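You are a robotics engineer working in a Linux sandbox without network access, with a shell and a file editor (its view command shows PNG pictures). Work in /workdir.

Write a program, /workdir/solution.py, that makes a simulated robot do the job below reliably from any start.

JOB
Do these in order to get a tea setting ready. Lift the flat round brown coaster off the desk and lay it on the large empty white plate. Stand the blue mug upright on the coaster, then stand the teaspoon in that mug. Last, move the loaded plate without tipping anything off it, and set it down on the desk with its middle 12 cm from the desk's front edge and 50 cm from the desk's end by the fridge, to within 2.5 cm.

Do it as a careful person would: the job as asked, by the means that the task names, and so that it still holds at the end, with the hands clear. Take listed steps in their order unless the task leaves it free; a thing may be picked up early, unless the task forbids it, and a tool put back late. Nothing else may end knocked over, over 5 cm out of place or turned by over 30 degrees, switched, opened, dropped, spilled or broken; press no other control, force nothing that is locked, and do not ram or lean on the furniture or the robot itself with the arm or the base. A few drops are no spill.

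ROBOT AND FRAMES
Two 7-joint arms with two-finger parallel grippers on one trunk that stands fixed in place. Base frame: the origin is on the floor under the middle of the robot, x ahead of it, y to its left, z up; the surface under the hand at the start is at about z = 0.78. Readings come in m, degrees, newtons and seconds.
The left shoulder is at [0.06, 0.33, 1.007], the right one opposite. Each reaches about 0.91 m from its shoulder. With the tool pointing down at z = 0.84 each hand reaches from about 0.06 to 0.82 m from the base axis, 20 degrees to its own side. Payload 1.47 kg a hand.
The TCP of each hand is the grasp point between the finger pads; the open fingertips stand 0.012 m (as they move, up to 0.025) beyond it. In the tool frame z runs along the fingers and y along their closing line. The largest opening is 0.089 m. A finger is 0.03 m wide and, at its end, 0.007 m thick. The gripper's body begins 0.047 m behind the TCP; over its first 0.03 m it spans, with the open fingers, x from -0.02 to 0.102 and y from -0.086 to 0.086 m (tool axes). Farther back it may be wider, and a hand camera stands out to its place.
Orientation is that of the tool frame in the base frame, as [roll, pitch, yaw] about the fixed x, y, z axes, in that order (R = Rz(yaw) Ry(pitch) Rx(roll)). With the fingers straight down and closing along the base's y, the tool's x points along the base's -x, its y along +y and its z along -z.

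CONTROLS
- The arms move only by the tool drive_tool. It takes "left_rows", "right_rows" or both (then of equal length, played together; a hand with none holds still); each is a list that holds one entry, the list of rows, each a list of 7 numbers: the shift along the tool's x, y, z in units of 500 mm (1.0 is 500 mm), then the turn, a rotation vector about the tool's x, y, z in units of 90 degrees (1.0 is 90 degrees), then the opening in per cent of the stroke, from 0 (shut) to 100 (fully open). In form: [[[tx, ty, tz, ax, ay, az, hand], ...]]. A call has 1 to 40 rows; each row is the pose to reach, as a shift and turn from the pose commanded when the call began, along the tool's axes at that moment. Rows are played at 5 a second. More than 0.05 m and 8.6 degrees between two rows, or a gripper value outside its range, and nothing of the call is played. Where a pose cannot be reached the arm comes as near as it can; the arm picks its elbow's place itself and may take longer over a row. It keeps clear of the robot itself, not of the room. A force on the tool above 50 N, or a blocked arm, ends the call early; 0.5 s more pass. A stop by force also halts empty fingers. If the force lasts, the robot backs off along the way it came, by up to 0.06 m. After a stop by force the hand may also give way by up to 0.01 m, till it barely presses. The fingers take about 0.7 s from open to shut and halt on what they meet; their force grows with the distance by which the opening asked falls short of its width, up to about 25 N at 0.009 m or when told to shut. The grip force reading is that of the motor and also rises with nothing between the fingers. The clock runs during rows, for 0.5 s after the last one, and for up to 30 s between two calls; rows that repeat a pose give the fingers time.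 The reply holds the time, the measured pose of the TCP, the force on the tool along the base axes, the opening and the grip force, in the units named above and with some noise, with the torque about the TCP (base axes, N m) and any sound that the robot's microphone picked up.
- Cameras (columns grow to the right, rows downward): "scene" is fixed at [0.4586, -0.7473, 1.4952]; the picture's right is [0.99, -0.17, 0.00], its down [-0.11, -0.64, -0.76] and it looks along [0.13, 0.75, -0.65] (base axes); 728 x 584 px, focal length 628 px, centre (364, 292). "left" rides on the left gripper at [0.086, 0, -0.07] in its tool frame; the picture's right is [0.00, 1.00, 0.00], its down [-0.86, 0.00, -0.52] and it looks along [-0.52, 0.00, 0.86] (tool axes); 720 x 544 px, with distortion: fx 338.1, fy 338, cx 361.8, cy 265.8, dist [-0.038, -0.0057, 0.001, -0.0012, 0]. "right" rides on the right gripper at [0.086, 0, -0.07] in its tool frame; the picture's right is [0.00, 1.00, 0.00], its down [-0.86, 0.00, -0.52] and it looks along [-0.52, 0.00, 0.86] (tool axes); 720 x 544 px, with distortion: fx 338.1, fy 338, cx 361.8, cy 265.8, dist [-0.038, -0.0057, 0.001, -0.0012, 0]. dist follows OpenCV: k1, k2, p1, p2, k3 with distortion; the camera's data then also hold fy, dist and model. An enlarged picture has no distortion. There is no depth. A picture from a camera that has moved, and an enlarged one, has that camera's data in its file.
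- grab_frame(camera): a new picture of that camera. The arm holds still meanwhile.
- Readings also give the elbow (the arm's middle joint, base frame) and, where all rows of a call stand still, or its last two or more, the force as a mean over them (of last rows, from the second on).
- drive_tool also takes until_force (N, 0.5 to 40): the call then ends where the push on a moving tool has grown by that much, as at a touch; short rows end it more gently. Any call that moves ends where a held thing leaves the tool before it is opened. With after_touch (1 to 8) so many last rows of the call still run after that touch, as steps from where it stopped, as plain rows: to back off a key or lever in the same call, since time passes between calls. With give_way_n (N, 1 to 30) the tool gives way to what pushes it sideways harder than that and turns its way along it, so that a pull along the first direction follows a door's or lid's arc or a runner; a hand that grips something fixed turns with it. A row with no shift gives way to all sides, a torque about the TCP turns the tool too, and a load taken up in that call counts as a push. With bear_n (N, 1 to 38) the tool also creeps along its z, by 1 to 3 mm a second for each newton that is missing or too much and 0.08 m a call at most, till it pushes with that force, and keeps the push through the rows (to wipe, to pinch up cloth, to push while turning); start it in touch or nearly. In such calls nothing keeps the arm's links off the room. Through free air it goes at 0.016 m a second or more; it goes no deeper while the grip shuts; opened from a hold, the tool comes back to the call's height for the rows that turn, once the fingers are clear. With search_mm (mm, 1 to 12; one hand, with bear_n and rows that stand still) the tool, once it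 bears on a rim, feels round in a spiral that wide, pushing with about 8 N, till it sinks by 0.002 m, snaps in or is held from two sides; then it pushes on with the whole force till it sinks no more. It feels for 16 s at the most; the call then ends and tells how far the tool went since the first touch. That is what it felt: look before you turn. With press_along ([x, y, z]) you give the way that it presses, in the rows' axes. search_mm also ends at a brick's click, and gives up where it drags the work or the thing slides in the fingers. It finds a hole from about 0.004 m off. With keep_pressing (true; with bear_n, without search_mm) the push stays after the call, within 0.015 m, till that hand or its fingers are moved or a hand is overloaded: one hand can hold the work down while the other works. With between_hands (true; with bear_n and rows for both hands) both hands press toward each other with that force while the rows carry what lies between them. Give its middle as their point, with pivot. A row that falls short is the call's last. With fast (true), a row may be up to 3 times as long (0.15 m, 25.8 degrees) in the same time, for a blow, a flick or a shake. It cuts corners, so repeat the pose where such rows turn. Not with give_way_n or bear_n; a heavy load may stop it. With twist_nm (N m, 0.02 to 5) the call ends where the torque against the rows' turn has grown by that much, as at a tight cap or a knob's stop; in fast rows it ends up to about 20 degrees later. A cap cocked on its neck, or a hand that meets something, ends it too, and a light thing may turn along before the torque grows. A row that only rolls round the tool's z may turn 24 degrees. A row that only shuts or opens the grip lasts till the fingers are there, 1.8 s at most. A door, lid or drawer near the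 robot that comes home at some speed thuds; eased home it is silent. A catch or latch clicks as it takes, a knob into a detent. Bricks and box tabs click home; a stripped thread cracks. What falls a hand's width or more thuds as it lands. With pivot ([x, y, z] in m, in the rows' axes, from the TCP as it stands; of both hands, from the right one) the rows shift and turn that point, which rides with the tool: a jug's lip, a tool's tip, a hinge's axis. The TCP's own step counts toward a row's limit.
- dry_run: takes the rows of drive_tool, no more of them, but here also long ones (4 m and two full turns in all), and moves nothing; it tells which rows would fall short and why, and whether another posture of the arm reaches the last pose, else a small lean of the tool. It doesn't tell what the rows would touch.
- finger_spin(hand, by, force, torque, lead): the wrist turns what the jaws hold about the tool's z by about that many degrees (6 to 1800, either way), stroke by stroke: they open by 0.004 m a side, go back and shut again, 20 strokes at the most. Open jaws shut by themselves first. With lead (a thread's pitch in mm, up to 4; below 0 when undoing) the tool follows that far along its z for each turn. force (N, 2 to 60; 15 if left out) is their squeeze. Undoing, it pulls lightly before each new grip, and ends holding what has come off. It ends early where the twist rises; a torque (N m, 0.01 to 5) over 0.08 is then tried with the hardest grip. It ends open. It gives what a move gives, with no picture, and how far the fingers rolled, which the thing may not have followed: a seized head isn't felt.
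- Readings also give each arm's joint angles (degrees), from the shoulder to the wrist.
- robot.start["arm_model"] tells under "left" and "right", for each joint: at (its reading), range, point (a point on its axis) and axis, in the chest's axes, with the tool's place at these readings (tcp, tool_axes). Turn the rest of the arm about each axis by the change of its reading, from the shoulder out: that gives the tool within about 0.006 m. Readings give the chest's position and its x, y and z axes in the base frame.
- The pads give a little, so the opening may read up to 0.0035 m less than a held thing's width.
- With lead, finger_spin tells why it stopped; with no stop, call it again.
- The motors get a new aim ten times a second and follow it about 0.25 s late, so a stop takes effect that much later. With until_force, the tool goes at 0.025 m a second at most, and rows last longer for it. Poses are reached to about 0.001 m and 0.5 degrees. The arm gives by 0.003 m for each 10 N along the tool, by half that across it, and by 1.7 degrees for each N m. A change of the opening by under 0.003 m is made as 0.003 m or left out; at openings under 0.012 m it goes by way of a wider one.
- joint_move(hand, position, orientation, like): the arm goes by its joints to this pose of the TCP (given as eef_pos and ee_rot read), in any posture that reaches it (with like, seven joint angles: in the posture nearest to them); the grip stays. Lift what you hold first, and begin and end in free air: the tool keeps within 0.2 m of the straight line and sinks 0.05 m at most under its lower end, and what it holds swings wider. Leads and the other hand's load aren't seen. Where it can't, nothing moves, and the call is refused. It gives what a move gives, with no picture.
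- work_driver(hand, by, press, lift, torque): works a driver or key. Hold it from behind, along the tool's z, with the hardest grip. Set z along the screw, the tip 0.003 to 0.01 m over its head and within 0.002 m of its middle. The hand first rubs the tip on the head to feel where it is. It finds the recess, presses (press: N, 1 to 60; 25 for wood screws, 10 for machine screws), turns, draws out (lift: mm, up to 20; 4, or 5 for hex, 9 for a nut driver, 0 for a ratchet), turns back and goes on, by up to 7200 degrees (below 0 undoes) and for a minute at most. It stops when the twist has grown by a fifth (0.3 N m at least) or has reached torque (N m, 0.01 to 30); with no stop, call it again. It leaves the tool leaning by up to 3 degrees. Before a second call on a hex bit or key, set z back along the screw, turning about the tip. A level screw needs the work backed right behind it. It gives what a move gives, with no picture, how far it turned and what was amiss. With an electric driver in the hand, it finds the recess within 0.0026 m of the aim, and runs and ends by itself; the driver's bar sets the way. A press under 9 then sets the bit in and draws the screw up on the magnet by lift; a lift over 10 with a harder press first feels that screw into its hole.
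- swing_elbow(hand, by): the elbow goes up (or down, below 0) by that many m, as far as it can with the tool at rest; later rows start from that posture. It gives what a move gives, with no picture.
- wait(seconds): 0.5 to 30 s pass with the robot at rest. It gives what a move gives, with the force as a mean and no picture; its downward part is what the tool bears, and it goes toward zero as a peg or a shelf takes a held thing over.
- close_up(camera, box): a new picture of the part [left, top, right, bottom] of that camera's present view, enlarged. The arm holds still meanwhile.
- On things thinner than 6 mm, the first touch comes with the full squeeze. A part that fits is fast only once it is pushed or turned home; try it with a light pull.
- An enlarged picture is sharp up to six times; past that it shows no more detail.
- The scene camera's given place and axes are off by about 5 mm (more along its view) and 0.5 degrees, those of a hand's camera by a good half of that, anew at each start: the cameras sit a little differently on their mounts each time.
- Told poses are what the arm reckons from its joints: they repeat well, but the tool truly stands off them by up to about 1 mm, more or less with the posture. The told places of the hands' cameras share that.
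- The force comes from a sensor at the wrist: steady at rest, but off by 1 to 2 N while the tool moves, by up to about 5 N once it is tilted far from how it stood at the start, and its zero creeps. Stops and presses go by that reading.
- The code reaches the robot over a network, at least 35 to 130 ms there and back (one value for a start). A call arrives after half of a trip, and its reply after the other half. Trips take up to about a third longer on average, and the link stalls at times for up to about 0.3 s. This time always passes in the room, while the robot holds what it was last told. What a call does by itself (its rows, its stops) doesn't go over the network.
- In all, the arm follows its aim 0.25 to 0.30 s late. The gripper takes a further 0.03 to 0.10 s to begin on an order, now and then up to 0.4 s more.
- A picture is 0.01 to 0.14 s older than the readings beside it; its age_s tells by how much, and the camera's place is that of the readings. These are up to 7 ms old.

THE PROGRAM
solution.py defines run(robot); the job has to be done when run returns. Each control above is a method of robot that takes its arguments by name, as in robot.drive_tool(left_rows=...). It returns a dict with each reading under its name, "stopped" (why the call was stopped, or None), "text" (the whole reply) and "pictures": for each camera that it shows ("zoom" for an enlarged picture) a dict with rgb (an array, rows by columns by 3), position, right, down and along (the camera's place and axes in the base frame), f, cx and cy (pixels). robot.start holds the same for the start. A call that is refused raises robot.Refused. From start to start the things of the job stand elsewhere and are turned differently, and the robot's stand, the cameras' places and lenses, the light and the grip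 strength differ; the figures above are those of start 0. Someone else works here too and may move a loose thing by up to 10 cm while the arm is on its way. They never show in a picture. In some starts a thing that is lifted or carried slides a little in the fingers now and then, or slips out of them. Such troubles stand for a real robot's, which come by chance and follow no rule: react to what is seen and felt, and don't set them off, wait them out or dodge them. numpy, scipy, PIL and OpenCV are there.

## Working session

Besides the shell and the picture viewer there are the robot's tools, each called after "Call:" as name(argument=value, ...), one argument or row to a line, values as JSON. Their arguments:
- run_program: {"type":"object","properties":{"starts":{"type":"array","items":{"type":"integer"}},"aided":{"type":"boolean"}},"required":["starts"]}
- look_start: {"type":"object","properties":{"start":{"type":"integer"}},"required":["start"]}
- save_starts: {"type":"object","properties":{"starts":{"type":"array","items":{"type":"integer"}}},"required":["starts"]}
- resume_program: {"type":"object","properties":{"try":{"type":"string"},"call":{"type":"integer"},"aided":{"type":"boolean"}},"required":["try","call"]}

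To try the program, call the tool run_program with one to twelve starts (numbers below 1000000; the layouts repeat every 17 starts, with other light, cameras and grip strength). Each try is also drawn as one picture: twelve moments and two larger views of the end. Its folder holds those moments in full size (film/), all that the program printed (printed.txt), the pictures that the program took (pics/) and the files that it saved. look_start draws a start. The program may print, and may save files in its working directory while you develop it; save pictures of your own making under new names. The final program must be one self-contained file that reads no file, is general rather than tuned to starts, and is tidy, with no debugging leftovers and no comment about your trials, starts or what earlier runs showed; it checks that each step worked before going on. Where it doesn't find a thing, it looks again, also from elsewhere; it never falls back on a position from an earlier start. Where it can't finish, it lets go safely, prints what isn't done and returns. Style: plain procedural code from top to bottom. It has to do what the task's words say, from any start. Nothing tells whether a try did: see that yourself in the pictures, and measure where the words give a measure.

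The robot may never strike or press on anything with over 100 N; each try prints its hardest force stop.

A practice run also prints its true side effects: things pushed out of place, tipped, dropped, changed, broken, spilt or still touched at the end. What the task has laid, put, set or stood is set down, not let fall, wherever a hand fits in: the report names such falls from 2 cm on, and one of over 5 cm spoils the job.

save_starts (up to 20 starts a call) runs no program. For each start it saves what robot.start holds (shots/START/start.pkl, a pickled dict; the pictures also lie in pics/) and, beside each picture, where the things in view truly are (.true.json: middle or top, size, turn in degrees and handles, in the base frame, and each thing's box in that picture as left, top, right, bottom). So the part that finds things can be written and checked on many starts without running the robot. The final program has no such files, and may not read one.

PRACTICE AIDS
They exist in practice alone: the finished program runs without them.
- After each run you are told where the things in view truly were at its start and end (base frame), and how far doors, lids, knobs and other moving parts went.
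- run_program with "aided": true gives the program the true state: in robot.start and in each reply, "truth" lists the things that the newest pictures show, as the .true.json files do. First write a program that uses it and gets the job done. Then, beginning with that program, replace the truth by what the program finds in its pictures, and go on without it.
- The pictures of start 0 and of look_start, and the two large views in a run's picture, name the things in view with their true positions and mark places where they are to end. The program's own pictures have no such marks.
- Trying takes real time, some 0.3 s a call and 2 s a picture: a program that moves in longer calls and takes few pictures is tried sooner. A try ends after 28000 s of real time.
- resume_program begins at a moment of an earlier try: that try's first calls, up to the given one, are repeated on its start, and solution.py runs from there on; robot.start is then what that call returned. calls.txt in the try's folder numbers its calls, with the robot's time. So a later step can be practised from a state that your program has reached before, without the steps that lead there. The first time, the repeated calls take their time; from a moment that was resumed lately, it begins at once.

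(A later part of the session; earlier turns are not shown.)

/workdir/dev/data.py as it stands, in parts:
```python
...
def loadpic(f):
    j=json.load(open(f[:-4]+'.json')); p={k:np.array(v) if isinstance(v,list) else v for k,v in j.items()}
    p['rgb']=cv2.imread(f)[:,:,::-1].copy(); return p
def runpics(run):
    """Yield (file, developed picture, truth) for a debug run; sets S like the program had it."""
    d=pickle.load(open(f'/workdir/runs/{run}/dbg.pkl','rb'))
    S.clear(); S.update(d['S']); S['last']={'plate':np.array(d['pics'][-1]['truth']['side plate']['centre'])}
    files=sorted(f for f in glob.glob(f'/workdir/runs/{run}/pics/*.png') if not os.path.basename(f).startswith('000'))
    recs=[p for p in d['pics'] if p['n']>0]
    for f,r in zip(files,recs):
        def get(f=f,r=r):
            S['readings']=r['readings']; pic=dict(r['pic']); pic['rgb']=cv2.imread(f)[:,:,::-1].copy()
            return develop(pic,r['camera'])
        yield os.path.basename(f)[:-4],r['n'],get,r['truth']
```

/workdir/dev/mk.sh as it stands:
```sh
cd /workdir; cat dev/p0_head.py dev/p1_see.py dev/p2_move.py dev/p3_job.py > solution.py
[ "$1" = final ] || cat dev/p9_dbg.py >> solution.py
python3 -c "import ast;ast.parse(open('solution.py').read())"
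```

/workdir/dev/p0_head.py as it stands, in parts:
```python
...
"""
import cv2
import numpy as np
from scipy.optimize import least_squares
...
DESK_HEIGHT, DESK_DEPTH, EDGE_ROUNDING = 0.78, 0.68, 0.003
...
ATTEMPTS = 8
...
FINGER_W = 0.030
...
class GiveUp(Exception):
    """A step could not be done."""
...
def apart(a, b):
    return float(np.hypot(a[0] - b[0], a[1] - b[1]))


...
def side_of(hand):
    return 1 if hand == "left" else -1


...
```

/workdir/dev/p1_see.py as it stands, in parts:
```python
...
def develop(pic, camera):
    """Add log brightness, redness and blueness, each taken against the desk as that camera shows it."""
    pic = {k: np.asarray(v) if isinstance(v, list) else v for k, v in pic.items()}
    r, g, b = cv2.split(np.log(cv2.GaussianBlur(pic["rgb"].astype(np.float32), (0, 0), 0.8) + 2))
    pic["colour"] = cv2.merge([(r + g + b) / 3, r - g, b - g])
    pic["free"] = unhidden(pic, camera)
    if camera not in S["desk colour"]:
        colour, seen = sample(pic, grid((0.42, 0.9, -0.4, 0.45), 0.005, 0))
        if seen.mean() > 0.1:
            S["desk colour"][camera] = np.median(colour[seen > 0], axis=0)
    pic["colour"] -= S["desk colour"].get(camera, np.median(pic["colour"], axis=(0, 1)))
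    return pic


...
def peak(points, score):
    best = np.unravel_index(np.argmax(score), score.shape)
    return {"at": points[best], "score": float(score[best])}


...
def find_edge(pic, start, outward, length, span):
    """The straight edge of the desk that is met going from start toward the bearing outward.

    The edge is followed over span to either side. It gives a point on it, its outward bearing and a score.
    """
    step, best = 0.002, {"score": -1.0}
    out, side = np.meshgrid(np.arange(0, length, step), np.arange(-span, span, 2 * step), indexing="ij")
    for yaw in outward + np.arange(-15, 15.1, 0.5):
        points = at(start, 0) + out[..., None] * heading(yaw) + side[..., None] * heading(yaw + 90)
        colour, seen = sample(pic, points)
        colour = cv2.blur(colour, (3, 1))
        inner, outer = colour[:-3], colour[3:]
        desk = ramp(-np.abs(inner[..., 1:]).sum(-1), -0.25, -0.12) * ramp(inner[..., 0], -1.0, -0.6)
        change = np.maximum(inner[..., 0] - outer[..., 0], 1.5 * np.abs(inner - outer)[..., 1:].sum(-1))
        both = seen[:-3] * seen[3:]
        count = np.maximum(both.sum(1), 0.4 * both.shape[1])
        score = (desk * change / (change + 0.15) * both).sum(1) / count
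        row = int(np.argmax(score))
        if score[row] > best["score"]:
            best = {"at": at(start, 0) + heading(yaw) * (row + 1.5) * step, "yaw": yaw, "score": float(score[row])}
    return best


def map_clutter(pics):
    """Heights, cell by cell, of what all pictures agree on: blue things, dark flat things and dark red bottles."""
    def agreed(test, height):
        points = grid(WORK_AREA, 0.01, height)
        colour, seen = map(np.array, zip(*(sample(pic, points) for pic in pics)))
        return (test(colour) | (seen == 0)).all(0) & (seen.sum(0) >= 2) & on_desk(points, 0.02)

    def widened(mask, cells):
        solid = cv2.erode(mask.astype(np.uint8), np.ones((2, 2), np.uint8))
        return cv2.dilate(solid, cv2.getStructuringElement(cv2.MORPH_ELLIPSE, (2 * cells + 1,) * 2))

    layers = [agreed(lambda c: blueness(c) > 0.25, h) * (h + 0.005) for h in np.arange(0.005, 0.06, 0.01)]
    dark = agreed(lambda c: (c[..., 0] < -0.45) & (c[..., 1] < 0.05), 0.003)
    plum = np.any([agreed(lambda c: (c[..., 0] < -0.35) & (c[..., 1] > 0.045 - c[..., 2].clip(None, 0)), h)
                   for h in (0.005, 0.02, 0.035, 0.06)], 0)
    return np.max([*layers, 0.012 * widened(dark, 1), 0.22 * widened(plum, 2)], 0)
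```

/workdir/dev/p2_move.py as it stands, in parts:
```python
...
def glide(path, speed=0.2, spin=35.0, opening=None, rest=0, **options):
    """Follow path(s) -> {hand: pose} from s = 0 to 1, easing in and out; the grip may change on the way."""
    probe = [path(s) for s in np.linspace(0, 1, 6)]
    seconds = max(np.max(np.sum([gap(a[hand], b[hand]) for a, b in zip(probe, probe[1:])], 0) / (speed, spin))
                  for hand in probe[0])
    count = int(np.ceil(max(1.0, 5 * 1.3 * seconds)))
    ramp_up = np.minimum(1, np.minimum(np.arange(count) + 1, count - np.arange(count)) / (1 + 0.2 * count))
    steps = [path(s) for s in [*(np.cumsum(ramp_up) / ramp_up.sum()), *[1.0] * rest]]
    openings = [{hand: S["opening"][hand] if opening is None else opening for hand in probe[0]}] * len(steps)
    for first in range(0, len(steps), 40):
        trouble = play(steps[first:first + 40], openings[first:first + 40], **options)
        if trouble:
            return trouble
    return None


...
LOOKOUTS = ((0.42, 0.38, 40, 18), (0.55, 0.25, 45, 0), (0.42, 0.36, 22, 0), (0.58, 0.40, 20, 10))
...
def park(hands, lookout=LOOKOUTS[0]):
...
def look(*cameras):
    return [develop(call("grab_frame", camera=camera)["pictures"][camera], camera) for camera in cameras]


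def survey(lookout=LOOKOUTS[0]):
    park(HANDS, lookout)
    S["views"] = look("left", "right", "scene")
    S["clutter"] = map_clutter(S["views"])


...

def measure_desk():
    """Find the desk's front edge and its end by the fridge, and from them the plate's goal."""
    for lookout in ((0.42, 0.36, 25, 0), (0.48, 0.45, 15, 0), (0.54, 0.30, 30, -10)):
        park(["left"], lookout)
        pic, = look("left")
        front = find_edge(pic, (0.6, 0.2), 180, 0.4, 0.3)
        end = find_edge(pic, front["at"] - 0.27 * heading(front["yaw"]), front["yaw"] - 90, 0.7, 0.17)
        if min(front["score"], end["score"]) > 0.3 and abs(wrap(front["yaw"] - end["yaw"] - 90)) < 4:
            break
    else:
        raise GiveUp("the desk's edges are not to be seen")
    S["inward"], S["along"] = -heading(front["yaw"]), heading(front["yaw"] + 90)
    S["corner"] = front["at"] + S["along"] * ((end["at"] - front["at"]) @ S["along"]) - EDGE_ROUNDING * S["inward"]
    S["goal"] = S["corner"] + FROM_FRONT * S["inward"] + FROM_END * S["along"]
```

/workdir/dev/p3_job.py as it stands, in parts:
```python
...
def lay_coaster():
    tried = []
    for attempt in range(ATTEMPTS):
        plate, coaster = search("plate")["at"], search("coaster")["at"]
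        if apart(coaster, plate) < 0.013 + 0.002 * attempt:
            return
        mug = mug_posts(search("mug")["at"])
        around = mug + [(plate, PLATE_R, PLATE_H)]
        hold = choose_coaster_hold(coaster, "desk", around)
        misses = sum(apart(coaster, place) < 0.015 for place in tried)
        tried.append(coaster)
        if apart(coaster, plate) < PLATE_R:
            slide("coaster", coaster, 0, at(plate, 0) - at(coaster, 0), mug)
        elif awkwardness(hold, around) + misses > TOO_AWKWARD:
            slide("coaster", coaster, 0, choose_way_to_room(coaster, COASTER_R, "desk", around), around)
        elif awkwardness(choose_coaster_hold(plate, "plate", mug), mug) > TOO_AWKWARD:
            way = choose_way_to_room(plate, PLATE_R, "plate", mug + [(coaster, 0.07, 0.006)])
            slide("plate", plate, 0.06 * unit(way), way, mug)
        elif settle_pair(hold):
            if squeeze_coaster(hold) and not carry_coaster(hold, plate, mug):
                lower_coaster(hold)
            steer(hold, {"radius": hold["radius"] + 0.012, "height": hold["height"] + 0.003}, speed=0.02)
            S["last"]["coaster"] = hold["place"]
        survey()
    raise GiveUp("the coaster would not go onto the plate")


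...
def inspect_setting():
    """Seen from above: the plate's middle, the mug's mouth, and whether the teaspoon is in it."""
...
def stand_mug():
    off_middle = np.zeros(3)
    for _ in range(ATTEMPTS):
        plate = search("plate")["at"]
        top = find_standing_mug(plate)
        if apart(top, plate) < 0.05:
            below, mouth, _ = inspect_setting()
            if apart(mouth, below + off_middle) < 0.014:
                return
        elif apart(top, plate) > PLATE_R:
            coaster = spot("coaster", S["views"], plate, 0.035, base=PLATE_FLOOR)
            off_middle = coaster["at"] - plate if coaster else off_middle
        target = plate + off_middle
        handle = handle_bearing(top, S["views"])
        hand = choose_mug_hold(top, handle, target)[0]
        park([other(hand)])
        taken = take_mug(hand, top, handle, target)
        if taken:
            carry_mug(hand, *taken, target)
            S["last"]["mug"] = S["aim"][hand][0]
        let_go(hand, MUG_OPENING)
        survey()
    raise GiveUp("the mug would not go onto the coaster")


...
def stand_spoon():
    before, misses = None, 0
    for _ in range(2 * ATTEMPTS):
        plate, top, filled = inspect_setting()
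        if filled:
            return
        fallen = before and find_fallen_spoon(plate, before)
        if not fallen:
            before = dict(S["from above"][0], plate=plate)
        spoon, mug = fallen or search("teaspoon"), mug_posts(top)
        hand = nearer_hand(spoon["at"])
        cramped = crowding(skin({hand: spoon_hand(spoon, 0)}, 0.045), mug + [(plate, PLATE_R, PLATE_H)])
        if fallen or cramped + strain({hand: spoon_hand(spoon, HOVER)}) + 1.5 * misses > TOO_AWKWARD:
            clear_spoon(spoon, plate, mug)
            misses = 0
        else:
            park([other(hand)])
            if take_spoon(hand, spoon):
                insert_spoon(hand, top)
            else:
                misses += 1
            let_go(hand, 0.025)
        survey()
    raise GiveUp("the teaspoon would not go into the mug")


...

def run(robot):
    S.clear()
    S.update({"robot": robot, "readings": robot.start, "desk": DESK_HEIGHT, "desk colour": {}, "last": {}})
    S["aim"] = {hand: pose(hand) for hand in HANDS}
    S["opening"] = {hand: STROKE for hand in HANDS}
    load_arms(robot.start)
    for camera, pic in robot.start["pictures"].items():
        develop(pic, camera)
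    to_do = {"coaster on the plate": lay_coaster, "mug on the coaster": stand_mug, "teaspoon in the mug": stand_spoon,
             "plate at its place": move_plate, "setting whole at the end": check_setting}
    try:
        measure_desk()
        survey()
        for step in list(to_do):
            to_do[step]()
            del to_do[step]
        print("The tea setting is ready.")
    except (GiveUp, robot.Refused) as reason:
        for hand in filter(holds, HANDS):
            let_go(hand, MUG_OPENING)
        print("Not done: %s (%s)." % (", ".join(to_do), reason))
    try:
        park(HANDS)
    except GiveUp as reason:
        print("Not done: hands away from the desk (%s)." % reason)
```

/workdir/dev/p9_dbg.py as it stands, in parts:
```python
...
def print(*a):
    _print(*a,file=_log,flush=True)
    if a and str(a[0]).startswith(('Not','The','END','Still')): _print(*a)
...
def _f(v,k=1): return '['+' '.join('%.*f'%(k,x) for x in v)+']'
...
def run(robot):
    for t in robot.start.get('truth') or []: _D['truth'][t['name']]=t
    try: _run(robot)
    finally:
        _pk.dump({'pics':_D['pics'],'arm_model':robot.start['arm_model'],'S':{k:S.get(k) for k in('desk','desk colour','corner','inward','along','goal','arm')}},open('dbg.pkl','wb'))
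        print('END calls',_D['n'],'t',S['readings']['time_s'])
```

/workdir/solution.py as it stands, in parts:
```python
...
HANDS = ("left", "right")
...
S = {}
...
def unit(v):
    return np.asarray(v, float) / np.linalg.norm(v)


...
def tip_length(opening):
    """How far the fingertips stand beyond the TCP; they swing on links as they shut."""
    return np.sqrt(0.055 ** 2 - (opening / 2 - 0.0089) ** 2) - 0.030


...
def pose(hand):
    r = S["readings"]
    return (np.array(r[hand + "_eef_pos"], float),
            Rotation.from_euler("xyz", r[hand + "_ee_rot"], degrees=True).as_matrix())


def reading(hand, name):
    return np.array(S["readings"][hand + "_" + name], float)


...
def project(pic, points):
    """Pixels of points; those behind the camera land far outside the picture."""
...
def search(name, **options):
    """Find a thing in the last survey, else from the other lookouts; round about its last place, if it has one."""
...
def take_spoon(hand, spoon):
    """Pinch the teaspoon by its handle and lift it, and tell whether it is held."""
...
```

View /workdir/dev/m.png

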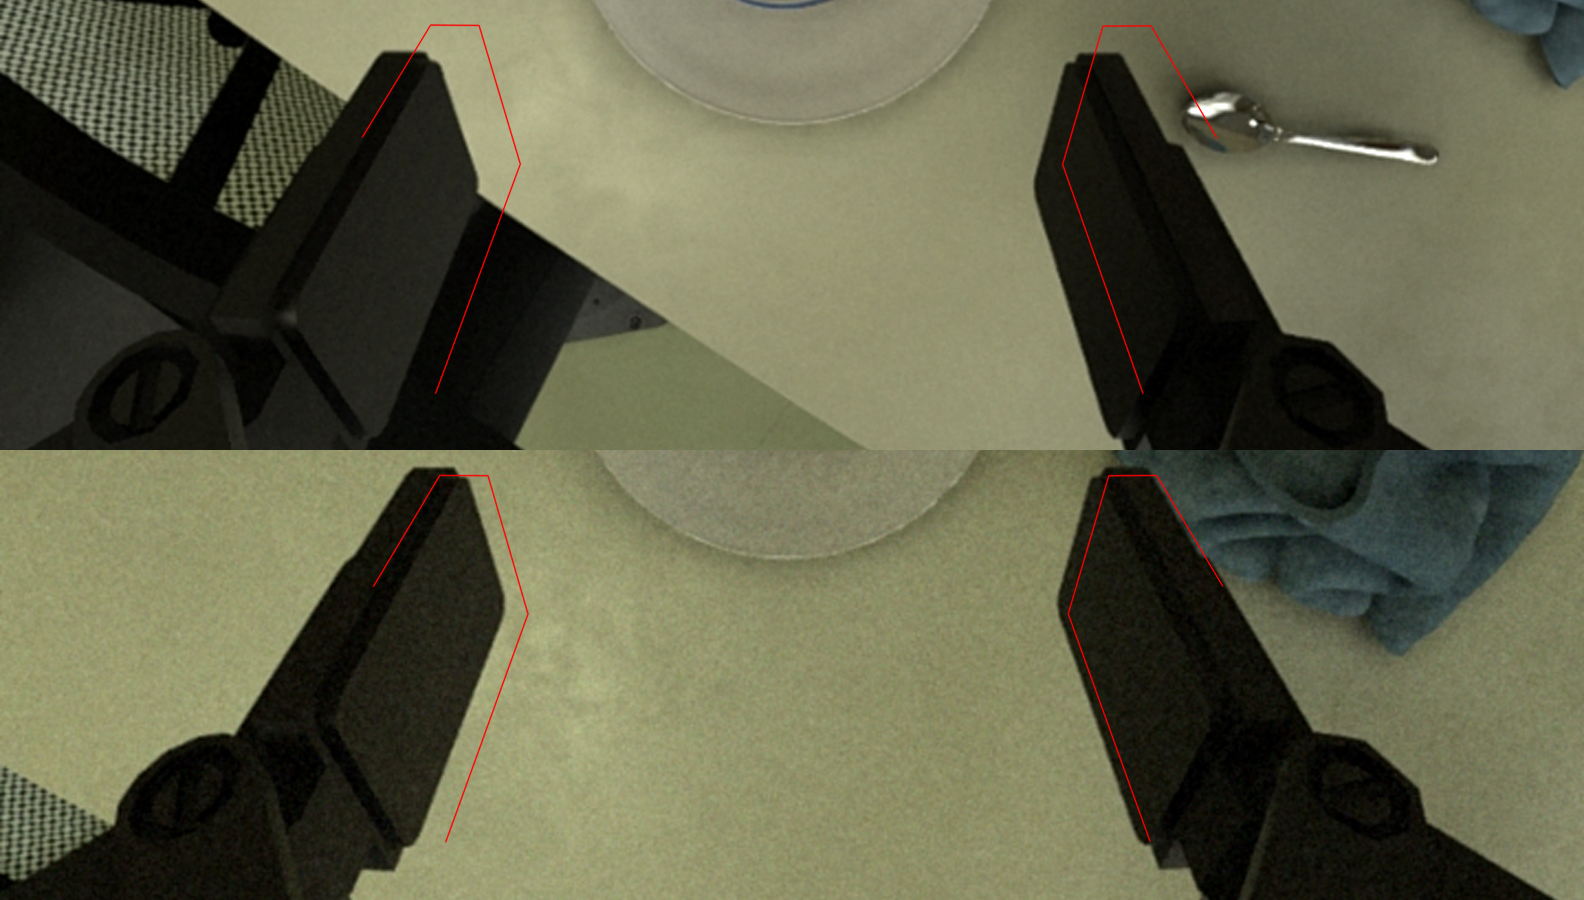

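```bash
cd /workdir && cat > dev/c2.py <<'E'
exec(open('/workdir/solution.py').read()); exec(open('/workdir/dev/data.py').read())
import sys,re
from multiprocessing import Pool
cv2.setNumThreads(1)
def finger_fit(pic,hand):
    p,R=pose(hand); o=float(reading(hand,'opening')); h,t=o/2,tip_length(o)
    corners=np.array([(0.015,h+0.0085,t-0.018),(0.015,h+0.007,t),(0.015,h+0.0005,t),(-0.015,h+0.0005,t),(-0.015,h+0.0005,t-0.033)])
    pts,nrm=[],[]
    for s in (1,-1):
        c=p+corners*(1,s,1)@R.T
        for a,b in zip(c,c[1:]):
            d=unit(project(pic,b)-project(pic,a))
            for k in np.linspace(0.15,0.85,8):
                pts.append(a+k*(b-a)); nrm.append(s*np.array([-d[1],d[0]]))
    pts,nrm=np.array(pts),np.array(nrm)
    light=pic['colour'][...,0].copy(); best=np.zeros(3)
    for reach,step,w in ((0.014,0.001,2.5),(0.002,0.00025,1.2)):
        off=best+np.mgrid[(slice(-reach,reach+1e-9,step),)*3].reshape(3,-1).T
        px=project(pic,pts-(off@R.T)[:,None])
        a,b=(cv2.remap(light,(px+k*w*nrm).astype(np.float32),None,cv2.INTER_LINEAR) for k in (1,-1))
        sc=np.tanh((a-b)/0.8).mean(1); best=off[np.argmax(sc)]
    return best,sc.max()
def job(run):
    res={'left':[],'right':[]}; sp=[]
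    try:
      for name,n,get,truth in runpics(run):
        hand=name.split('_')[1]
        if hand=='scene': continue
        if len(res[hand])>=9 and n>60 and not (80<n<135): continue
        pic=get(); o=float(reading(hand,'opening'))
        if o>0.055:
            b,s=finger_fit(pic,hand); p,R=pose(hand); res[hand].append((n,o,s,*b,*(R.T@(pic['position']-p))))
    except Exception as e: print(run,e)
    return run,res
if __name__=='__main__':
    runs=[f.split('/')[-2] for f in sorted(glob.glob('/workdir/runs/0[3-5]*/dbg.pkl'))]
    runs=[r for r in runs if len(glob.glob(f'/workdir/runs/{r}/pics/*.png'))>60]
    with Pool(os.cpu_count()) as P: out=dict(P.map(job,runs))
    pickle.dump(out,open('/workdir/dev/fit.pkl','wb'))
    np.set_printoptions(precision=1,suppress=True,linewidth=150)
    for h in HANDS: print(np.array(out['050_start5014'][h])*[1,1000,100,1000,1000,1000,1000,1000,1000])
E
nproc; time python3 dev/c2.py
```

```text
2
[[  3.   88.7  58.2   5.2  -3.3  -6.   85.1   0.4 -69.2]
 [  7.   88.7  62.9   5.5  -2.8  -5.7  85.   -0.1 -69.7]
 [ 39.   88.5  62.1   5.5  -3.3  -5.8  85.    0.2 -69.8]
 [ 69.   88.7  63.1   6.   -2.8  -6.   84.7  -0.  -69.8]
 [ 94.   88.7  62.9   6.   -3.   -6.   84.7   0.1 -69.8]
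 [114.   88.7  62.5   6.   -3.   -6.   84.7   0.1 -69.8]
 [134.   88.7  62.6   6.   -3.   -6.   84.8   0.1 -69.8]
 [153.   88.7  62.9   6.   -3.   -6.   84.8   0.1 -69.8]
 [173.   88.7  62.7   6.   -3.   -6.2  84.7   0.3 -69.7]]
[[  8.   88.7  73.9   2.5   6.    3.   86.2   0.3 -67.3]
 [ 40.   88.7  74.2   2.8   6.    3.   86.1   0.4 -67.4]
 [ 51.   88.7  74.2   2.8   6.    2.8  86.    0.4 -67.3]
 [ 54.   88.7  73.8   2.8   6.    3.   86.    0.4 -67.3]
 [ 57.   88.7  74.4   2.8   6.    2.8  86.    0.4 -67.3]
 [ 60.   88.7  74.2   2.8   6.2   2.8  86.    0.3 -67.3]
 [ 63.   88.7  74.4   2.8   6.2   3.   85.9   0.3 -67.4]
 [ 70.   88.7  75.6   2.8   6.    3.   86.    0.4 -67.3]
 [ 74.   88.7  67.2   2.3   5.8   3.3  86.4   0.7 -67.6]
 [ 84.   59.5  75.6   3.    8.    2.5  86.4  -1.6 -68.1]
 [ 86.   59.2  80.    2.5   8.    3.5  86.5  -1.4 -68.4]
 [ 95.   88.7  74.5   2.5   6.5   2.8  86.1   0.  -67.4]
 [ 99.   88.7  67.    2.3   6.    3.3  86.5   0.5 -67.7]
 [104.   60.   74.3   2.8   8.    2.8  86.5  -1.4 -68. ]
 [106.   60.   80.4   2.5   7.7   3.   86.6  -1.3 -67.9]
 [115.   88.7  74.2   2.8   6.2   2.8  86.2   0.3 -67.5]
 [119.   88.7  68.    2.3   6.    2.8  86.5   0.4 -67.4]
 [124.   60.   75.    2.8   8.    3.   86.4  -1.4 -68.3]
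 [126.   60.   81.    3.    8.2   2.8  86.4  -1.7 -68. ]]
real	1m59.540s
user	3m17.380s
sys	0m30.533s
```

```bash
cd /workdir && cat > dev/c3.py <<'E'
exec(open('/workdir/solution.py').read()); exec(open('/workdir/dev/data.py').read())
import re
np.set_printoptions(precision=2,suppress=True,linewidth=170)
out=pickle.load(open('/workdir/dev/fit.pkl','rb'))
N=np.array([[0,1,0],[-0.8557,0,-0.5174],[-0.5174,0,0.8557]]).T
for run in ['050_start5014','047_start523','047_start522','046_start505','047_start512','047_start513']:
    d=pickle.load(open(f'/workdir/runs/{run}/dbg.pkl','rb'))
    for hand in HANDS:
        A,b,b2=[],[],[]
        for r in d['pics']:
            if r['camera']!=hand: continue
            S['readings']=r['readings']; p,R=pose(hand); pic=r['pic']
            A.append(np.hstack([np.eye(3),R.T])); b.append(R.T@(np.array(pic['position'])-p)-(0.086,0,-0.07))
            C=np.array([pic['right'],pic['down'],pic['along']]).T
            b2.append(Rotation.from_matrix(R.T@C@N.T).as_rotvec(degrees=True))
        A=np.vstack(A); b=np.concatenate(b)*1000; b2=np.concatenate(b2)
        x=np.linalg.lstsq(A,b,rcond=None)[0]; y=np.linalg.lstsq(A,b2,rcond=None)[0]
        f=np.array(out[run][hand]); 
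        print(run[4:],hand[0],'pos',x,'res %.2f'%(A@x-b).std(),'rot',y,'res %.2f'%(A@y-b2).std(),'true mount',np.median(f[:,3:6]+f[:,6:9],0)*1000-(86,0,-70))
rows=[]
for run,res in out.items():
    d=pickle.load(open(f'/workdir/runs/{run}/dbg.pkl','rb')); recs={r['n']:r for r in d['pics']}
    fit={int(r[0]):r for r in res['right']}
    for l in open(f'/workdir/runs/{run}/log.txt'):
        m=re.search(r'see teaspoon.* take_spoon.* r #(\d+) \[.*\] [\d.]+ err \[(-?\d+) (-?\d+)\]',l)
        if m and int(m.group(1)) in fit:
            n=int(m.group(1)); S['readings']=recs[n]['readings']; p,R=pose('right')
            if p[2]<0.87: rows.append((*(R.T@[float(m.group(2)),float(m.group(3)),0])[:2],*np.array(fit[n][3:6])*1000))
a=np.array(rows); print(len(a),'mean',a.mean(0),'std',a.std(0))
print('y left',(a[:,1]+a[:,3]).std(),np.abs(a[:,1]+a[:,3]).max(),'x left',(a[:,0]+a[:,2]+a[:,4]*0.75).std(), np.linalg.lstsq(np.c_[a[:,2:],np.ones(len(a))],a[:,:2],rcond=None)[0].T)
m=np.array([np.median(np.array(r[h])[:,3:6]+np.array(r[h])[:,6:9],0)*1000-(86,0,-70) for r in out.values() for h in HANDS if r[h]]); print('mount',m.mean(0),m.std(0),np.abs(m).max(0))
m=np.array([np.median(np.array(r[h])[:,3:6],0)*1000 for r in out.values() for h in HANDS if r[h]]); print('fit',m.mean(0),m.std(0),np.abs(m).max(0))
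E
python3 dev/c3.py
```

```text
start5014 l pos [ 0.33 -0.02 -0.13 -0.96 -0.6  -1.26] res 0.14 rot [ 0.02  0.03  0.01 -0.05 -0.02  0.04] res 0.03 true mount [ 4.72 -2.9  -5.8 ]
start5014 r pos [ 0.21 -0.    0.1   1.51  0.35 -1.85] res 0.15 rot [ 0.01  0.02  0.01 -0.05 -0.03  0.04] res 0.03 true mount [2.77 6.46 5.4 ]
start523 l pos [ 0.22  0.09  0.04 -0.55 -0.48 -0.89] res 0.15 rot [-0.    0.   -0.03  0.07 -0.05 -0.  ] res 0.03 true mount [-2.5  -1.97  5.14]
start523 r pos [ 0.12  0.05  0.15  1.02  0.65 -1.31] res 0.12 rot [ 0.01  0.03  0.01  0.04 -0.03  0.01] res 0.03 true mount [-0.83  2.5   1.98]
start522 l pos [ 0.18 -0.06  0.1  -0.02  0.92 -0.94] res 0.16 rot [ 0.    0.02  0.01  0.06  0.02 -0.  ] res 0.03 true mount [-0.63  1.5   3.68]
start522 r pos [ 0.21 -0.    0.08 -0.17 -1.39 -1.68] res 0.16 rot [-0.02  0.03 -0.05  0.09  0.03 -0.05] res 0.02 true mount [ 1.47 -1.86 -0.72]
start505 l pos [ 0.13 -0.07 -0.03 -1.09  0.33 -1.39] res 0.16 rot [-0.01  0.03  0.   -0.09  0.01 -0.04] res 0.03 true mount [1.27 0.68 1.48]
start505 r pos [ 0.33 -0.05  0.18  1.55 -1.04 -2.21] res 0.15 rot [ 0.    0.02  0.03 -0.1   0.   -0.  ] res 0.03 true mount [-0.21 -0.7   0.63]
start512 l pos [ 0.23  0.02 -0.09  1.15 -0.22 -1.35] res 0.15 rot [-0.02 -0.01 -0.03  0.01 -0.05  0.04] res 0.03 true mount [-2.57  0.93  4.59]
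start512 r pos [ 0.28  0.09  0.02 -1.59  0.68 -1.99] res 0.14 rot [-0.01  0.03 -0.   -0.   -0.04  0.05] res 0.02 true mount [ 1.29  2.02 -0.68]
start513 l pos [ 0.35  0.07  0.2   0.51 -0.64 -1.08] res 0.18 rot [ 0.01  0.04 -0.    0.03  0.08 -0.08] res 0.02 true mount [-3.9  -0.71  3.22]
start513 r pos [ 0.18 -0.07 -0.31 -0.61  1.45 -2.18] res 0.16 rot [ 0.02  0.03 -0.01  0.04  0.08 -0.09] res 0.03 true mount [ 1.48 -0.18  2.75]
53 mean [ 1.25 -0.42  0.4   0.24 -0.78] std [3.49 3.59 2.63 2.62 3.86]
y left 1.4262220859648975 3.5844360525863994 x left 1.5581581917454654 [[-0.92 -0.05 -0.83  0.98]
 [ 0.   -1.29  0.   -0.12]]
mount [5.1  6.2  1.37] [69.95 80.47 27.28] [662.53 771.69 193.47]
fit [ 0.35 -0.28 -0.01] [3.45 2.88 3.88] [16. 16. 16.]
```

```bash
cd /workdir && cat > dev/c4.py <<'E'
import pickle,numpy as np
np.set_printoptions(precision=1,suppress=True,linewidth=170)
out=pickle.load(open('/workdir/dev/fit.pkl','rb'))
rows=[]
for run,res in out.items():
    for h in('left','right'):
        f=np.array(res[h])
        if len(f)<4: continue
        m=(f[:,3:6]+f[:,6:9])*1000-(86,0,-70)
        if np.abs(f[:,6:9]*1000-(86,0,-70)).max()>6: print('misaligned',run,h); continue
        ref=np.median(m,0)
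        for i in range(len(f)): rows.append((run,h,i,f[i,0],f[i,2],m[i]-ref,ref))
first=[r for r in rows if r[2]==0]
print(len(first),'first score',np.percentile([r[4] for r in first],[0,5,25,50,100])*100,'dev',np.std([r[5] for r in first],0),np.abs([r[5] for r in first]).max(0))
print('mount',np.mean([r[6] for r in first],0),np.std([r[6] for r in first],0),np.abs([r[6] for r in first]).max(0))
for r in sorted(rows,key=lambda r:-np.abs(r[5]).max())[:12]: print(r)
print(sorted([(round(r[4],2),r[0],r[1],round(np.abs(r[5]).max(),1)) for r in first])[:8])
E
python3 dev/c4.py
```

```text
misaligned 042_start4019 left
misaligned 042_start4019 right
94 first score [41.2 46.7 53.7 65.3 86.6] dev [0.8 0.5 1.1] [4.2 2.3 4.6]
mount [ 0.1 -0.   1.5] [2.4 1.9 3.4] [6.2 6.5 8.4]
('045_start4016', 'right', 8, np.float64(72.0), np.float64(0.505446195602417), array([ 3.8, -2.1, -4.6]), array([ 3.7,  0.1, -5.9]))
('047_start512', 'left', 0, np.float64(3.0), np.float64(0.5272674560546875), array([ 3.2,  2.3, -4.6]), array([-2.6,  0.9,  4.6]))
('031_start309', 'left', 0, np.float64(3.0), np.float64(0.5659685730934143), array([ 4.2,  2.3, -4.4]), array([ 3.6, -0.5, -5.5]))
('047_start518', 'left', 8, np.float64(150.0), np.float64(0.36916542053222656), array([ 4.1,  2. , -3.9]), array([ 3.1,  3. , -1.5]))
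('047_start515', 'left', 8, np.float64(155.0), np.float64(0.45884644985198975), array([ 3.7,  1.7, -4. ]), array([-2.3, -2.5,  1.1]))
('031_start306', 'left', 0, np.float64(3.0), np.float64(0.5162817239761353), array([ 3.4,  2.1, -3.9]), array([-2.1,  0.5,  3.2]))
('031_start311', 'left', 0, np.float64(3.0), np.float64(0.4117444157600403), array([ 2.3,  1.3, -3.3]), array([ 1.7, -0.3, -1.1]))
('034_start1012', 'left', 0, np.float64(3.0), np.float64(0.4369867444038391), array([-0.4,  0.2, -3.1]), array([-1.8,  2.5,  7.5]))
('047_start518', 'left', 0, np.float64(3.0), np.float64(0.44421708583831787), array([-2.1, -1.5,  3.1]), array([ 3.1,  3. , -1.5]))
('046_start503', 'left', 0, np.float64(3.0), np.float64(0.46918821334838867), array([-2.1, -1.2,  2.5]), array([3.5, 2.2, 3.5]))
('030_start271', 'left', 0, np.float64(3.0), np.float64(0.48858118057250977), array([-0.2,  0.3, -1.7]), array([ 2.6, -1.7,  0. ]))
('045_start4016', 'left', 0, np.float64(3.0), np.float64(0.5062518119812012), array([-0.8, -0.7,  1.7]), array([ 4.3,  0.3, -1.8]))
[(np.float64(0.41), '031_start311', 'left', np.float64(3.3)), (np.float64(0.43), '046_start508', 'left', np.float64(0.6)), (np.float64(0.44), '034_start1012', 'left', np.float64(3.1)), (np.float64(0.44), '047_start518', 'left', np.float64(3.1)), (np.float64(0.46), '047_start517', 'left', np.float64(0.5)), (np.float64(0.47), '046_start503', 'left', np.float64(2.5)), (np.float64(0.47), '046_start507', 'left', np.float64(1.5)), (np.float64(0.48), '046_start500', 'left', np.float64(0.8))]
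```

```bash
cd /workdir && python3 - <<'E'
import re
def sub(f,a,b,n=1):
    s=open('dev/'+f).read(); assert s.count(a)==n,(f,a,s.count(a)); open('dev/'+f,'w').write(s.replace(a,b))
def where(a): return [f for f in('p0_head.py','p1_see.py','p2_move.py','p3_job.py') if a in open('dev/'+f).read()][0]
def rep(a,b,n=1): sub(where(a),a,b,n)
rep('import cv2\n','from itertools import count\n\nimport cv2\n')
rep('''    pic = {k: np.asarray(v) if isinstance(v, list) else v for k, v in pic.items()}
''','''    pic = {k: np.asarray(v) if isinstance(v, list) else v for k, v in pic.items()}
    if camera in S["mount"]:
        p, R = pose(camera)
        pic["position"] = p + R @ S["mount"][camera]
''')
rep('''def map_clutter(pics):''','''def find_mount(pic, hand):
    """Where on the hand its camera truly sits, by the outline of the dark fingers; the score is the fainter one's."""
    (p, R), opening = pose(hand), float(reading(hand, "opening"))
    corners = np.array([(FINGER_W / 2, 0.0085, -0.018), (FINGER_W / 2, 0.007, 0), (FINGER_W / 2, 0.0005, 0),
                        (-FINGER_W / 2, 0.0005, 0), (-FINGER_W / 2, 0.0005, -0.033)])
    points, outward = [], []
    for side in (1, -1):
        outline = p + (corners + (0, opening / 2, tip_length(opening))) * (1, side, 1) @ R.T
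        for a, b in zip(outline, outline[1:]):
            u, v = side * unit(project(pic, b) - project(pic, a))
            points += [a + s * (b - a) for s in np.linspace(0.15, 0.85, 8)]
            outward += [(-v, u)] * 8
    light, best = pic["colour"][..., 0].copy(), {"at": np.zeros(3)}
    for reach, step, margin in ((14, 0.001, 2.5), (8, 0.00025, 1.2)):
        shifts = best["at"] + step * np.mgrid[(slice(-reach, reach + 1),) * 3].reshape(3, -1).T
        pixels, across = project(pic, np.array(points) - shifts[:, None]), margin * np.array(outward)
        outside, inside = (cv2.remap(light, np.float32(pixels + s * across), None, cv2.INTER_LINEAR) for s in (1, -1))
        contrast = np.tanh((outside - inside) / 0.8).reshape(len(shifts), 2, -1).mean(-1)
        best = peak(shifts, contrast.mean(1))
    return {"at": R.T @ (pic["position"] + best["at"] - p), "score": contrast[np.argmax(contrast.mean(1))].min()}


def map_clutter(pics):''')
rep('''def measure_desk():''','''def calibrate_cameras():
    """Note where each hand's camera sits, from a view with both its fingers against the desk; else it is as told."""
    for hand in HANDS:
        for lookout in LOOKOUTS[:2]:
            park([hand], lookout)
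            mount = find_mount(*look(hand), hand)
            if mount["score"] > 0.4:
                S["mount"][hand] = mount["at"]
                break


def measure_desk():''')
rep('''    S.update({"robot": robot, "readings": robot.start, "desk": DESK_HEIGHT, "desk colour": {}, "last": {}})''',
'''    S.update({"robot": robot, "readings": robot.start, "desk": DESK_HEIGHT, "desk colour": {}, "mount": {}, "last": {}})''')
rep('''        measure_desk()
        survey()''','''        calibrate_cameras()
        measure_desk()
        survey()''')
rep('''    count = int(np.ceil(max(1.0, 5 * 1.3 * seconds)))
    ramp_up = np.minimum(1, np.minimum(np.arange(count) + 1, count - np.arange(count)) / (1 + 0.2 * count))''',
'''    rows = int(np.ceil(max(1.0, 5 * 1.3 * seconds)))
    ramp_up = np.minimum(1, np.minimum(np.arange(rows) + 1, rows - np.arange(rows)) / (1 + 0.2 * rows))''')
rep('''        count = np.maximum(both.sum(1), 0.4 * both.shape[1])
        score = (desk * change / (change + 0.15) * both).sum(1) / count''','''        score = (desk * change / (change + 0.15) * both).sum(1) / np.maximum(both.sum(1), 0.4 * both.shape[1])''')
# every attempt is followed by a check
rep('''    for attempt in range(ATTEMPTS):
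        plate, coaster = search("plate")["at"], search("coaster")["at"]
        if apart(coaster, plate) < 0.013 + 0.002 * attempt:
            return
''','''    for attempt in count():
        plate, coaster = search("plate")["at"], search("coaster")["at"]
        if apart(coaster, plate) < 0.013 + 0.002 * attempt:
            return
        if attempt == ATTEMPTS:
            raise GiveUp("the coaster would not go onto the plate")
''')
rep('''        survey()
    raise GiveUp("the coaster would not go onto the plate")
''','''        survey()
''')
rep('''    off_middle = np.zeros(3)
    for _ in range(ATTEMPTS):''','''    off_middle = np.zeros(3)
    for attempt in count():''')
rep('''        target = plate + off_middle
''','''        if attempt == ATTEMPTS:
            raise GiveUp("the mug would not go onto the coaster")
        target = plate + off_middle
''')
rep('''        survey()
    raise GiveUp("the mug would not go onto the coaster")
''','''        survey()
''')
rep('''    for _ in range(2 * ATTEMPTS):
        plate, top, filled = inspect_setting()
        if filled:
            return
''','''    for attempt in count():
        plate, top, filled = inspect_setting()
        if filled:
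            return
        if attempt == 2 * ATTEMPTS:
            raise GiveUp("the teaspoon would not go into the mug")
''')
rep('''        survey()
    raise GiveUp("the teaspoon would not go into the mug")
''','''        survey()
''')
rep('''    for _ in range(ATTEMPTS):
        plate, top, _ = inspect_setting()
        if apart(plate, S["goal"]) < 0.012:
            return
''','''    for attempt in count():
        plate, top, _ = inspect_setting()
        if apart(plate, S["goal"]) < 0.012:
            return
        if attempt == ATTEMPTS:
            raise GiveUp("the plate would not go to its place")
''')
rep('''        survey()
    raise GiveUp("the plate would not go to its place")
''','''        survey()
''')
s=open('dev/data.py').read().replace("S.clear(); S.update(d['S']);","S.clear(); S['mount']={}; S.update(d['S']);"); open('dev/data.py','w').write(s)
s=open('dev/p9_dbg.py').read()
s=s.replace("'goal','arm')","'goal','arm','mount')").replace("def run(robot):","""_fm=find_mount
def find_mount(pic,hand):
    r=_fm(pic,hand); print('   mount',hand,_f(r['at']*1000-(86,0,-70)),'%.2f'%r['score']); return r
def run(robot):""")
open('dev/p9_dbg.py','w').write(s)
E
sh dev/mk.sh final; grep -n "count" solution.py
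cat > dev/c5.py <<'E'
exec(open('/workdir/solution.py').read()); exec(open('/workdir/dev/data.py').read())
from multiprocessing import Pool
import time
cv2.setNumThreads(1)
N=np.array([[0,1,0],[-0.8557,0,-0.5174],[-0.5174,0,0.8557]]).T
def fake(pic,hand):
    R=np.array([pic['right'],pic['down'],pic['along']]).T@N.T; p=pic['position']-R@(0.086,0,-0.07)
    S['readings']={hand+'_eef_pos':p,hand+'_ee_rot':Rotation.from_matrix(R).as_euler('xyz',degrees=True),hand+'_opening':0.0887}
    r,g,b=cv2.split(np.log(cv2.GaussianBlur(pic['rgb'].astype(np.float32),(0,0),0.8)+2)); pic['colour']=cv2.merge([(r+g+b)/3,r-g,b-g]); return p,R
def job(d):
    o=[]
    for hand in HANDS:
        park_,down=[],[]
        for f in sorted(glob.glob(d+f'/pics/*_{hand}.png')):
            j=json.load(open(f[:-4]+'.json')); R=np.array([j['right'],j['down'],j['along']]).T@N.T; p=np.array(j['position'])-R@(0.086,0,-0.07)
            if np.linalg.norm(p-(0.42,0.38*side_of(hand),1.12))<0.01: park_.append(f)
            elif abs(p[2]-1.03)<0.006 and abs(R[2,2]+np.cos(np.radians(31)))<0.01 and len(down)<1: down.append(f)
        rs=[]
        for f in park_[:1]+down:
            pic=loadpic(f); fake(pic,hand); t=time.time(); m=find_mount(pic,hand); rs.append((m['score'],m['at']*1000-(86,0,-70),time.time()-t))
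        if rs: o.append((d[14:],hand,rs))
    return o
if __name__=='__main__':
    ds=[d for d in sorted(glob.glob('/workdir/runs/0[3-4]*')) if os.path.exists(d+'/pics/010_scene.png')]
    with Pool(2) as P: res=sum(P.map(job,ds),[])
    np.set_printoptions(precision=1,suppress=True,linewidth=170)
    for h in HANDS: print(h,np.percentile([r[2][0][0]*100 for r in res if r[1]==h],[0,2,10,50,100]))
    both=[r for r in res if len(r[2])==2 and r[2][1][0]>0.5]
    dv=np.array([r[2][0][1]-r[2][1][1] for r in both]); print(len(res),len(both),dv.mean(0),dv.std(0),np.abs(dv).max(0),'time',np.mean([r[2][0][2] for r in res]))
    for r in sorted(res,key=lambda r:r[2][0][0])[:8]: print(r[0],r[1],[(round(float(a),2),b) for a,b,_ in r[2]])
E
python3 dev/c5.py
```

```text
7:from itertools import count
961:    for attempt in count():
1127:    for attempt in count():
1315:    for attempt in count():
1387:    for attempt in count():
left [15.2 20.2 23.8 35.4 60. ]
right [48.5 56.9 61.8 71.2 83.6]
234 91 [-0.2 -0.   0.3] [0.2 0.1 0.3] [0.7 0.2 1.2] time 0.1879727412492801
047_start514 left [(0.15, array([-0.2,  4.1,  2.6])), (0.22, array([ 2.8,  7.2, -2.1]))]
047_start513 left [(0.19, array([-4. , -0.6,  3.6])), (0.3, array([-3.9, -0.8,  2.6]))]
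047_start523 left [(0.2, array([-2.4, -2.1,  5.3])), (0.31, array([-2.4, -2.2,  5. ]))]
034_start1012 left [(0.21, array([-1.8,  2.4,  8. ])), (0.28, array([-2. ,  2.4,  7.9]))]
046_start510 left [(0.21, array([-5.1, -0.4,  3.8])), (0.28, array([-5.3, -0.3,  3.6]))]
048_start5001 left [(0.22, array([ 0.9,  0.1, -2.6])), (0.28, array([ 0.4, -0.1, -2.1]))]
049_start6001 left [(0.22, array([-3.3,  0.1,  5.2])), (0.28, array([-3.3,  0.1,  5. ]))]
032_start1006 left [(0.22, array([ 1.5,  0.8, -7.3])), (0.28, array([ 1.4,  0.3, -7. ]))]
```

```bash
cd /workdir && python3 - <<'E'
f='dev/p2_move.py'; s=open(f).read()
if 'LOOKOUTS[:2]' not in s: f='dev/p3_job.py'; s=open(f).read()
a='for lookout in LOOKOUTS[:2]:'; assert a in s
open(f,'w').write(s.replace(a,'for lookout in ((0.58, 0.18, 45, 0), *LOOKOUTS[:2]):'))
E
sh dev/mk.sh; awk 'length>120' dev/p[0-3]*.py; cat dev/sum.py
```

```text
# summary of runs: sum.py 016 017
import sys,glob,re,numpy as np
for pre in sys.argv[1:]:
  for d in sorted(glob.glob(f'/workdir/runs/{pre}_*'),key=lambda d:int(d.split('start')[-1])):
    L=open(d+'/log.txt').read().split('\n')
    n=lambda p:sum(bool(re.search(p,l)) for l in L)
    ev=[]; T={'side plate':(np.zeros(3),0,0)}; low={}
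    for l in L:
        m=re.match(r'\s+T (.*?) \[(.*?)\] (\S+) tilt (\d+)',l)
        if m: T[m.group(1)]=(np.array(eval(m.group(2))),float(m.group(3)),int(m.group(4)))
        if 'STOP' in l and 'as much as was asked' not in l: ev.append(l.split()[0]+' '+l.split()[2].split(':')[0]+' '+l.split('STOP')[1][11:60])
        if 'REFUSED' in l or ' TXT ' in l: ev.append(l.strip()[:110])
        if l.endswith('NONE') and 'stand_mug:' not in l.split('<')[0] and 'handle_b' not in l: ev.append(' '.join(l.split()[1:]))
        m=re.search(r'(\S+) err \[(-?\d+) (-?\d+)\]',l)
        if m and l.split()[0]=='see' and 'handle_b' not in l:
            e=np.hypot(*map(float,m.groups()[1:]))
            if e>(20 if 'search' in l else 13): ev.append(' '.join(l.split()[1:]))
    ax=T['mug'][0]-0.019*np.array([np.cos(np.radians(T['mug'][1])),np.sin(np.radians(T['mug'][1])),0]) if 'mug' in T else 0
    off=lambda a,b:round(1000*np.hypot(*(a-b)[:2]))
    print(d.split('/')[-1],'c%d m%d s%d p%d slide%d'%(n(r'^#.*travel.*settle_pair')-n('choose_plate_hold'),n(r'^#.*travel.*take_mug'),n(r'^#.*travel.*take_spoon'),n('choose_plate_hold'),n(r'^#.*travel.*slide')),
      'off c%d m%d'%(off(T['coaster'][0],T['side plate'][0]),off(ax,T['coaster'][0])),'streak',*[round(float(l.split()[-1]),2) for l in L if 'streak_in' in l],*[l for l in L if l.startswith(('Not','Still'))])
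    for e in ev[:10]: print('     ',e)
```

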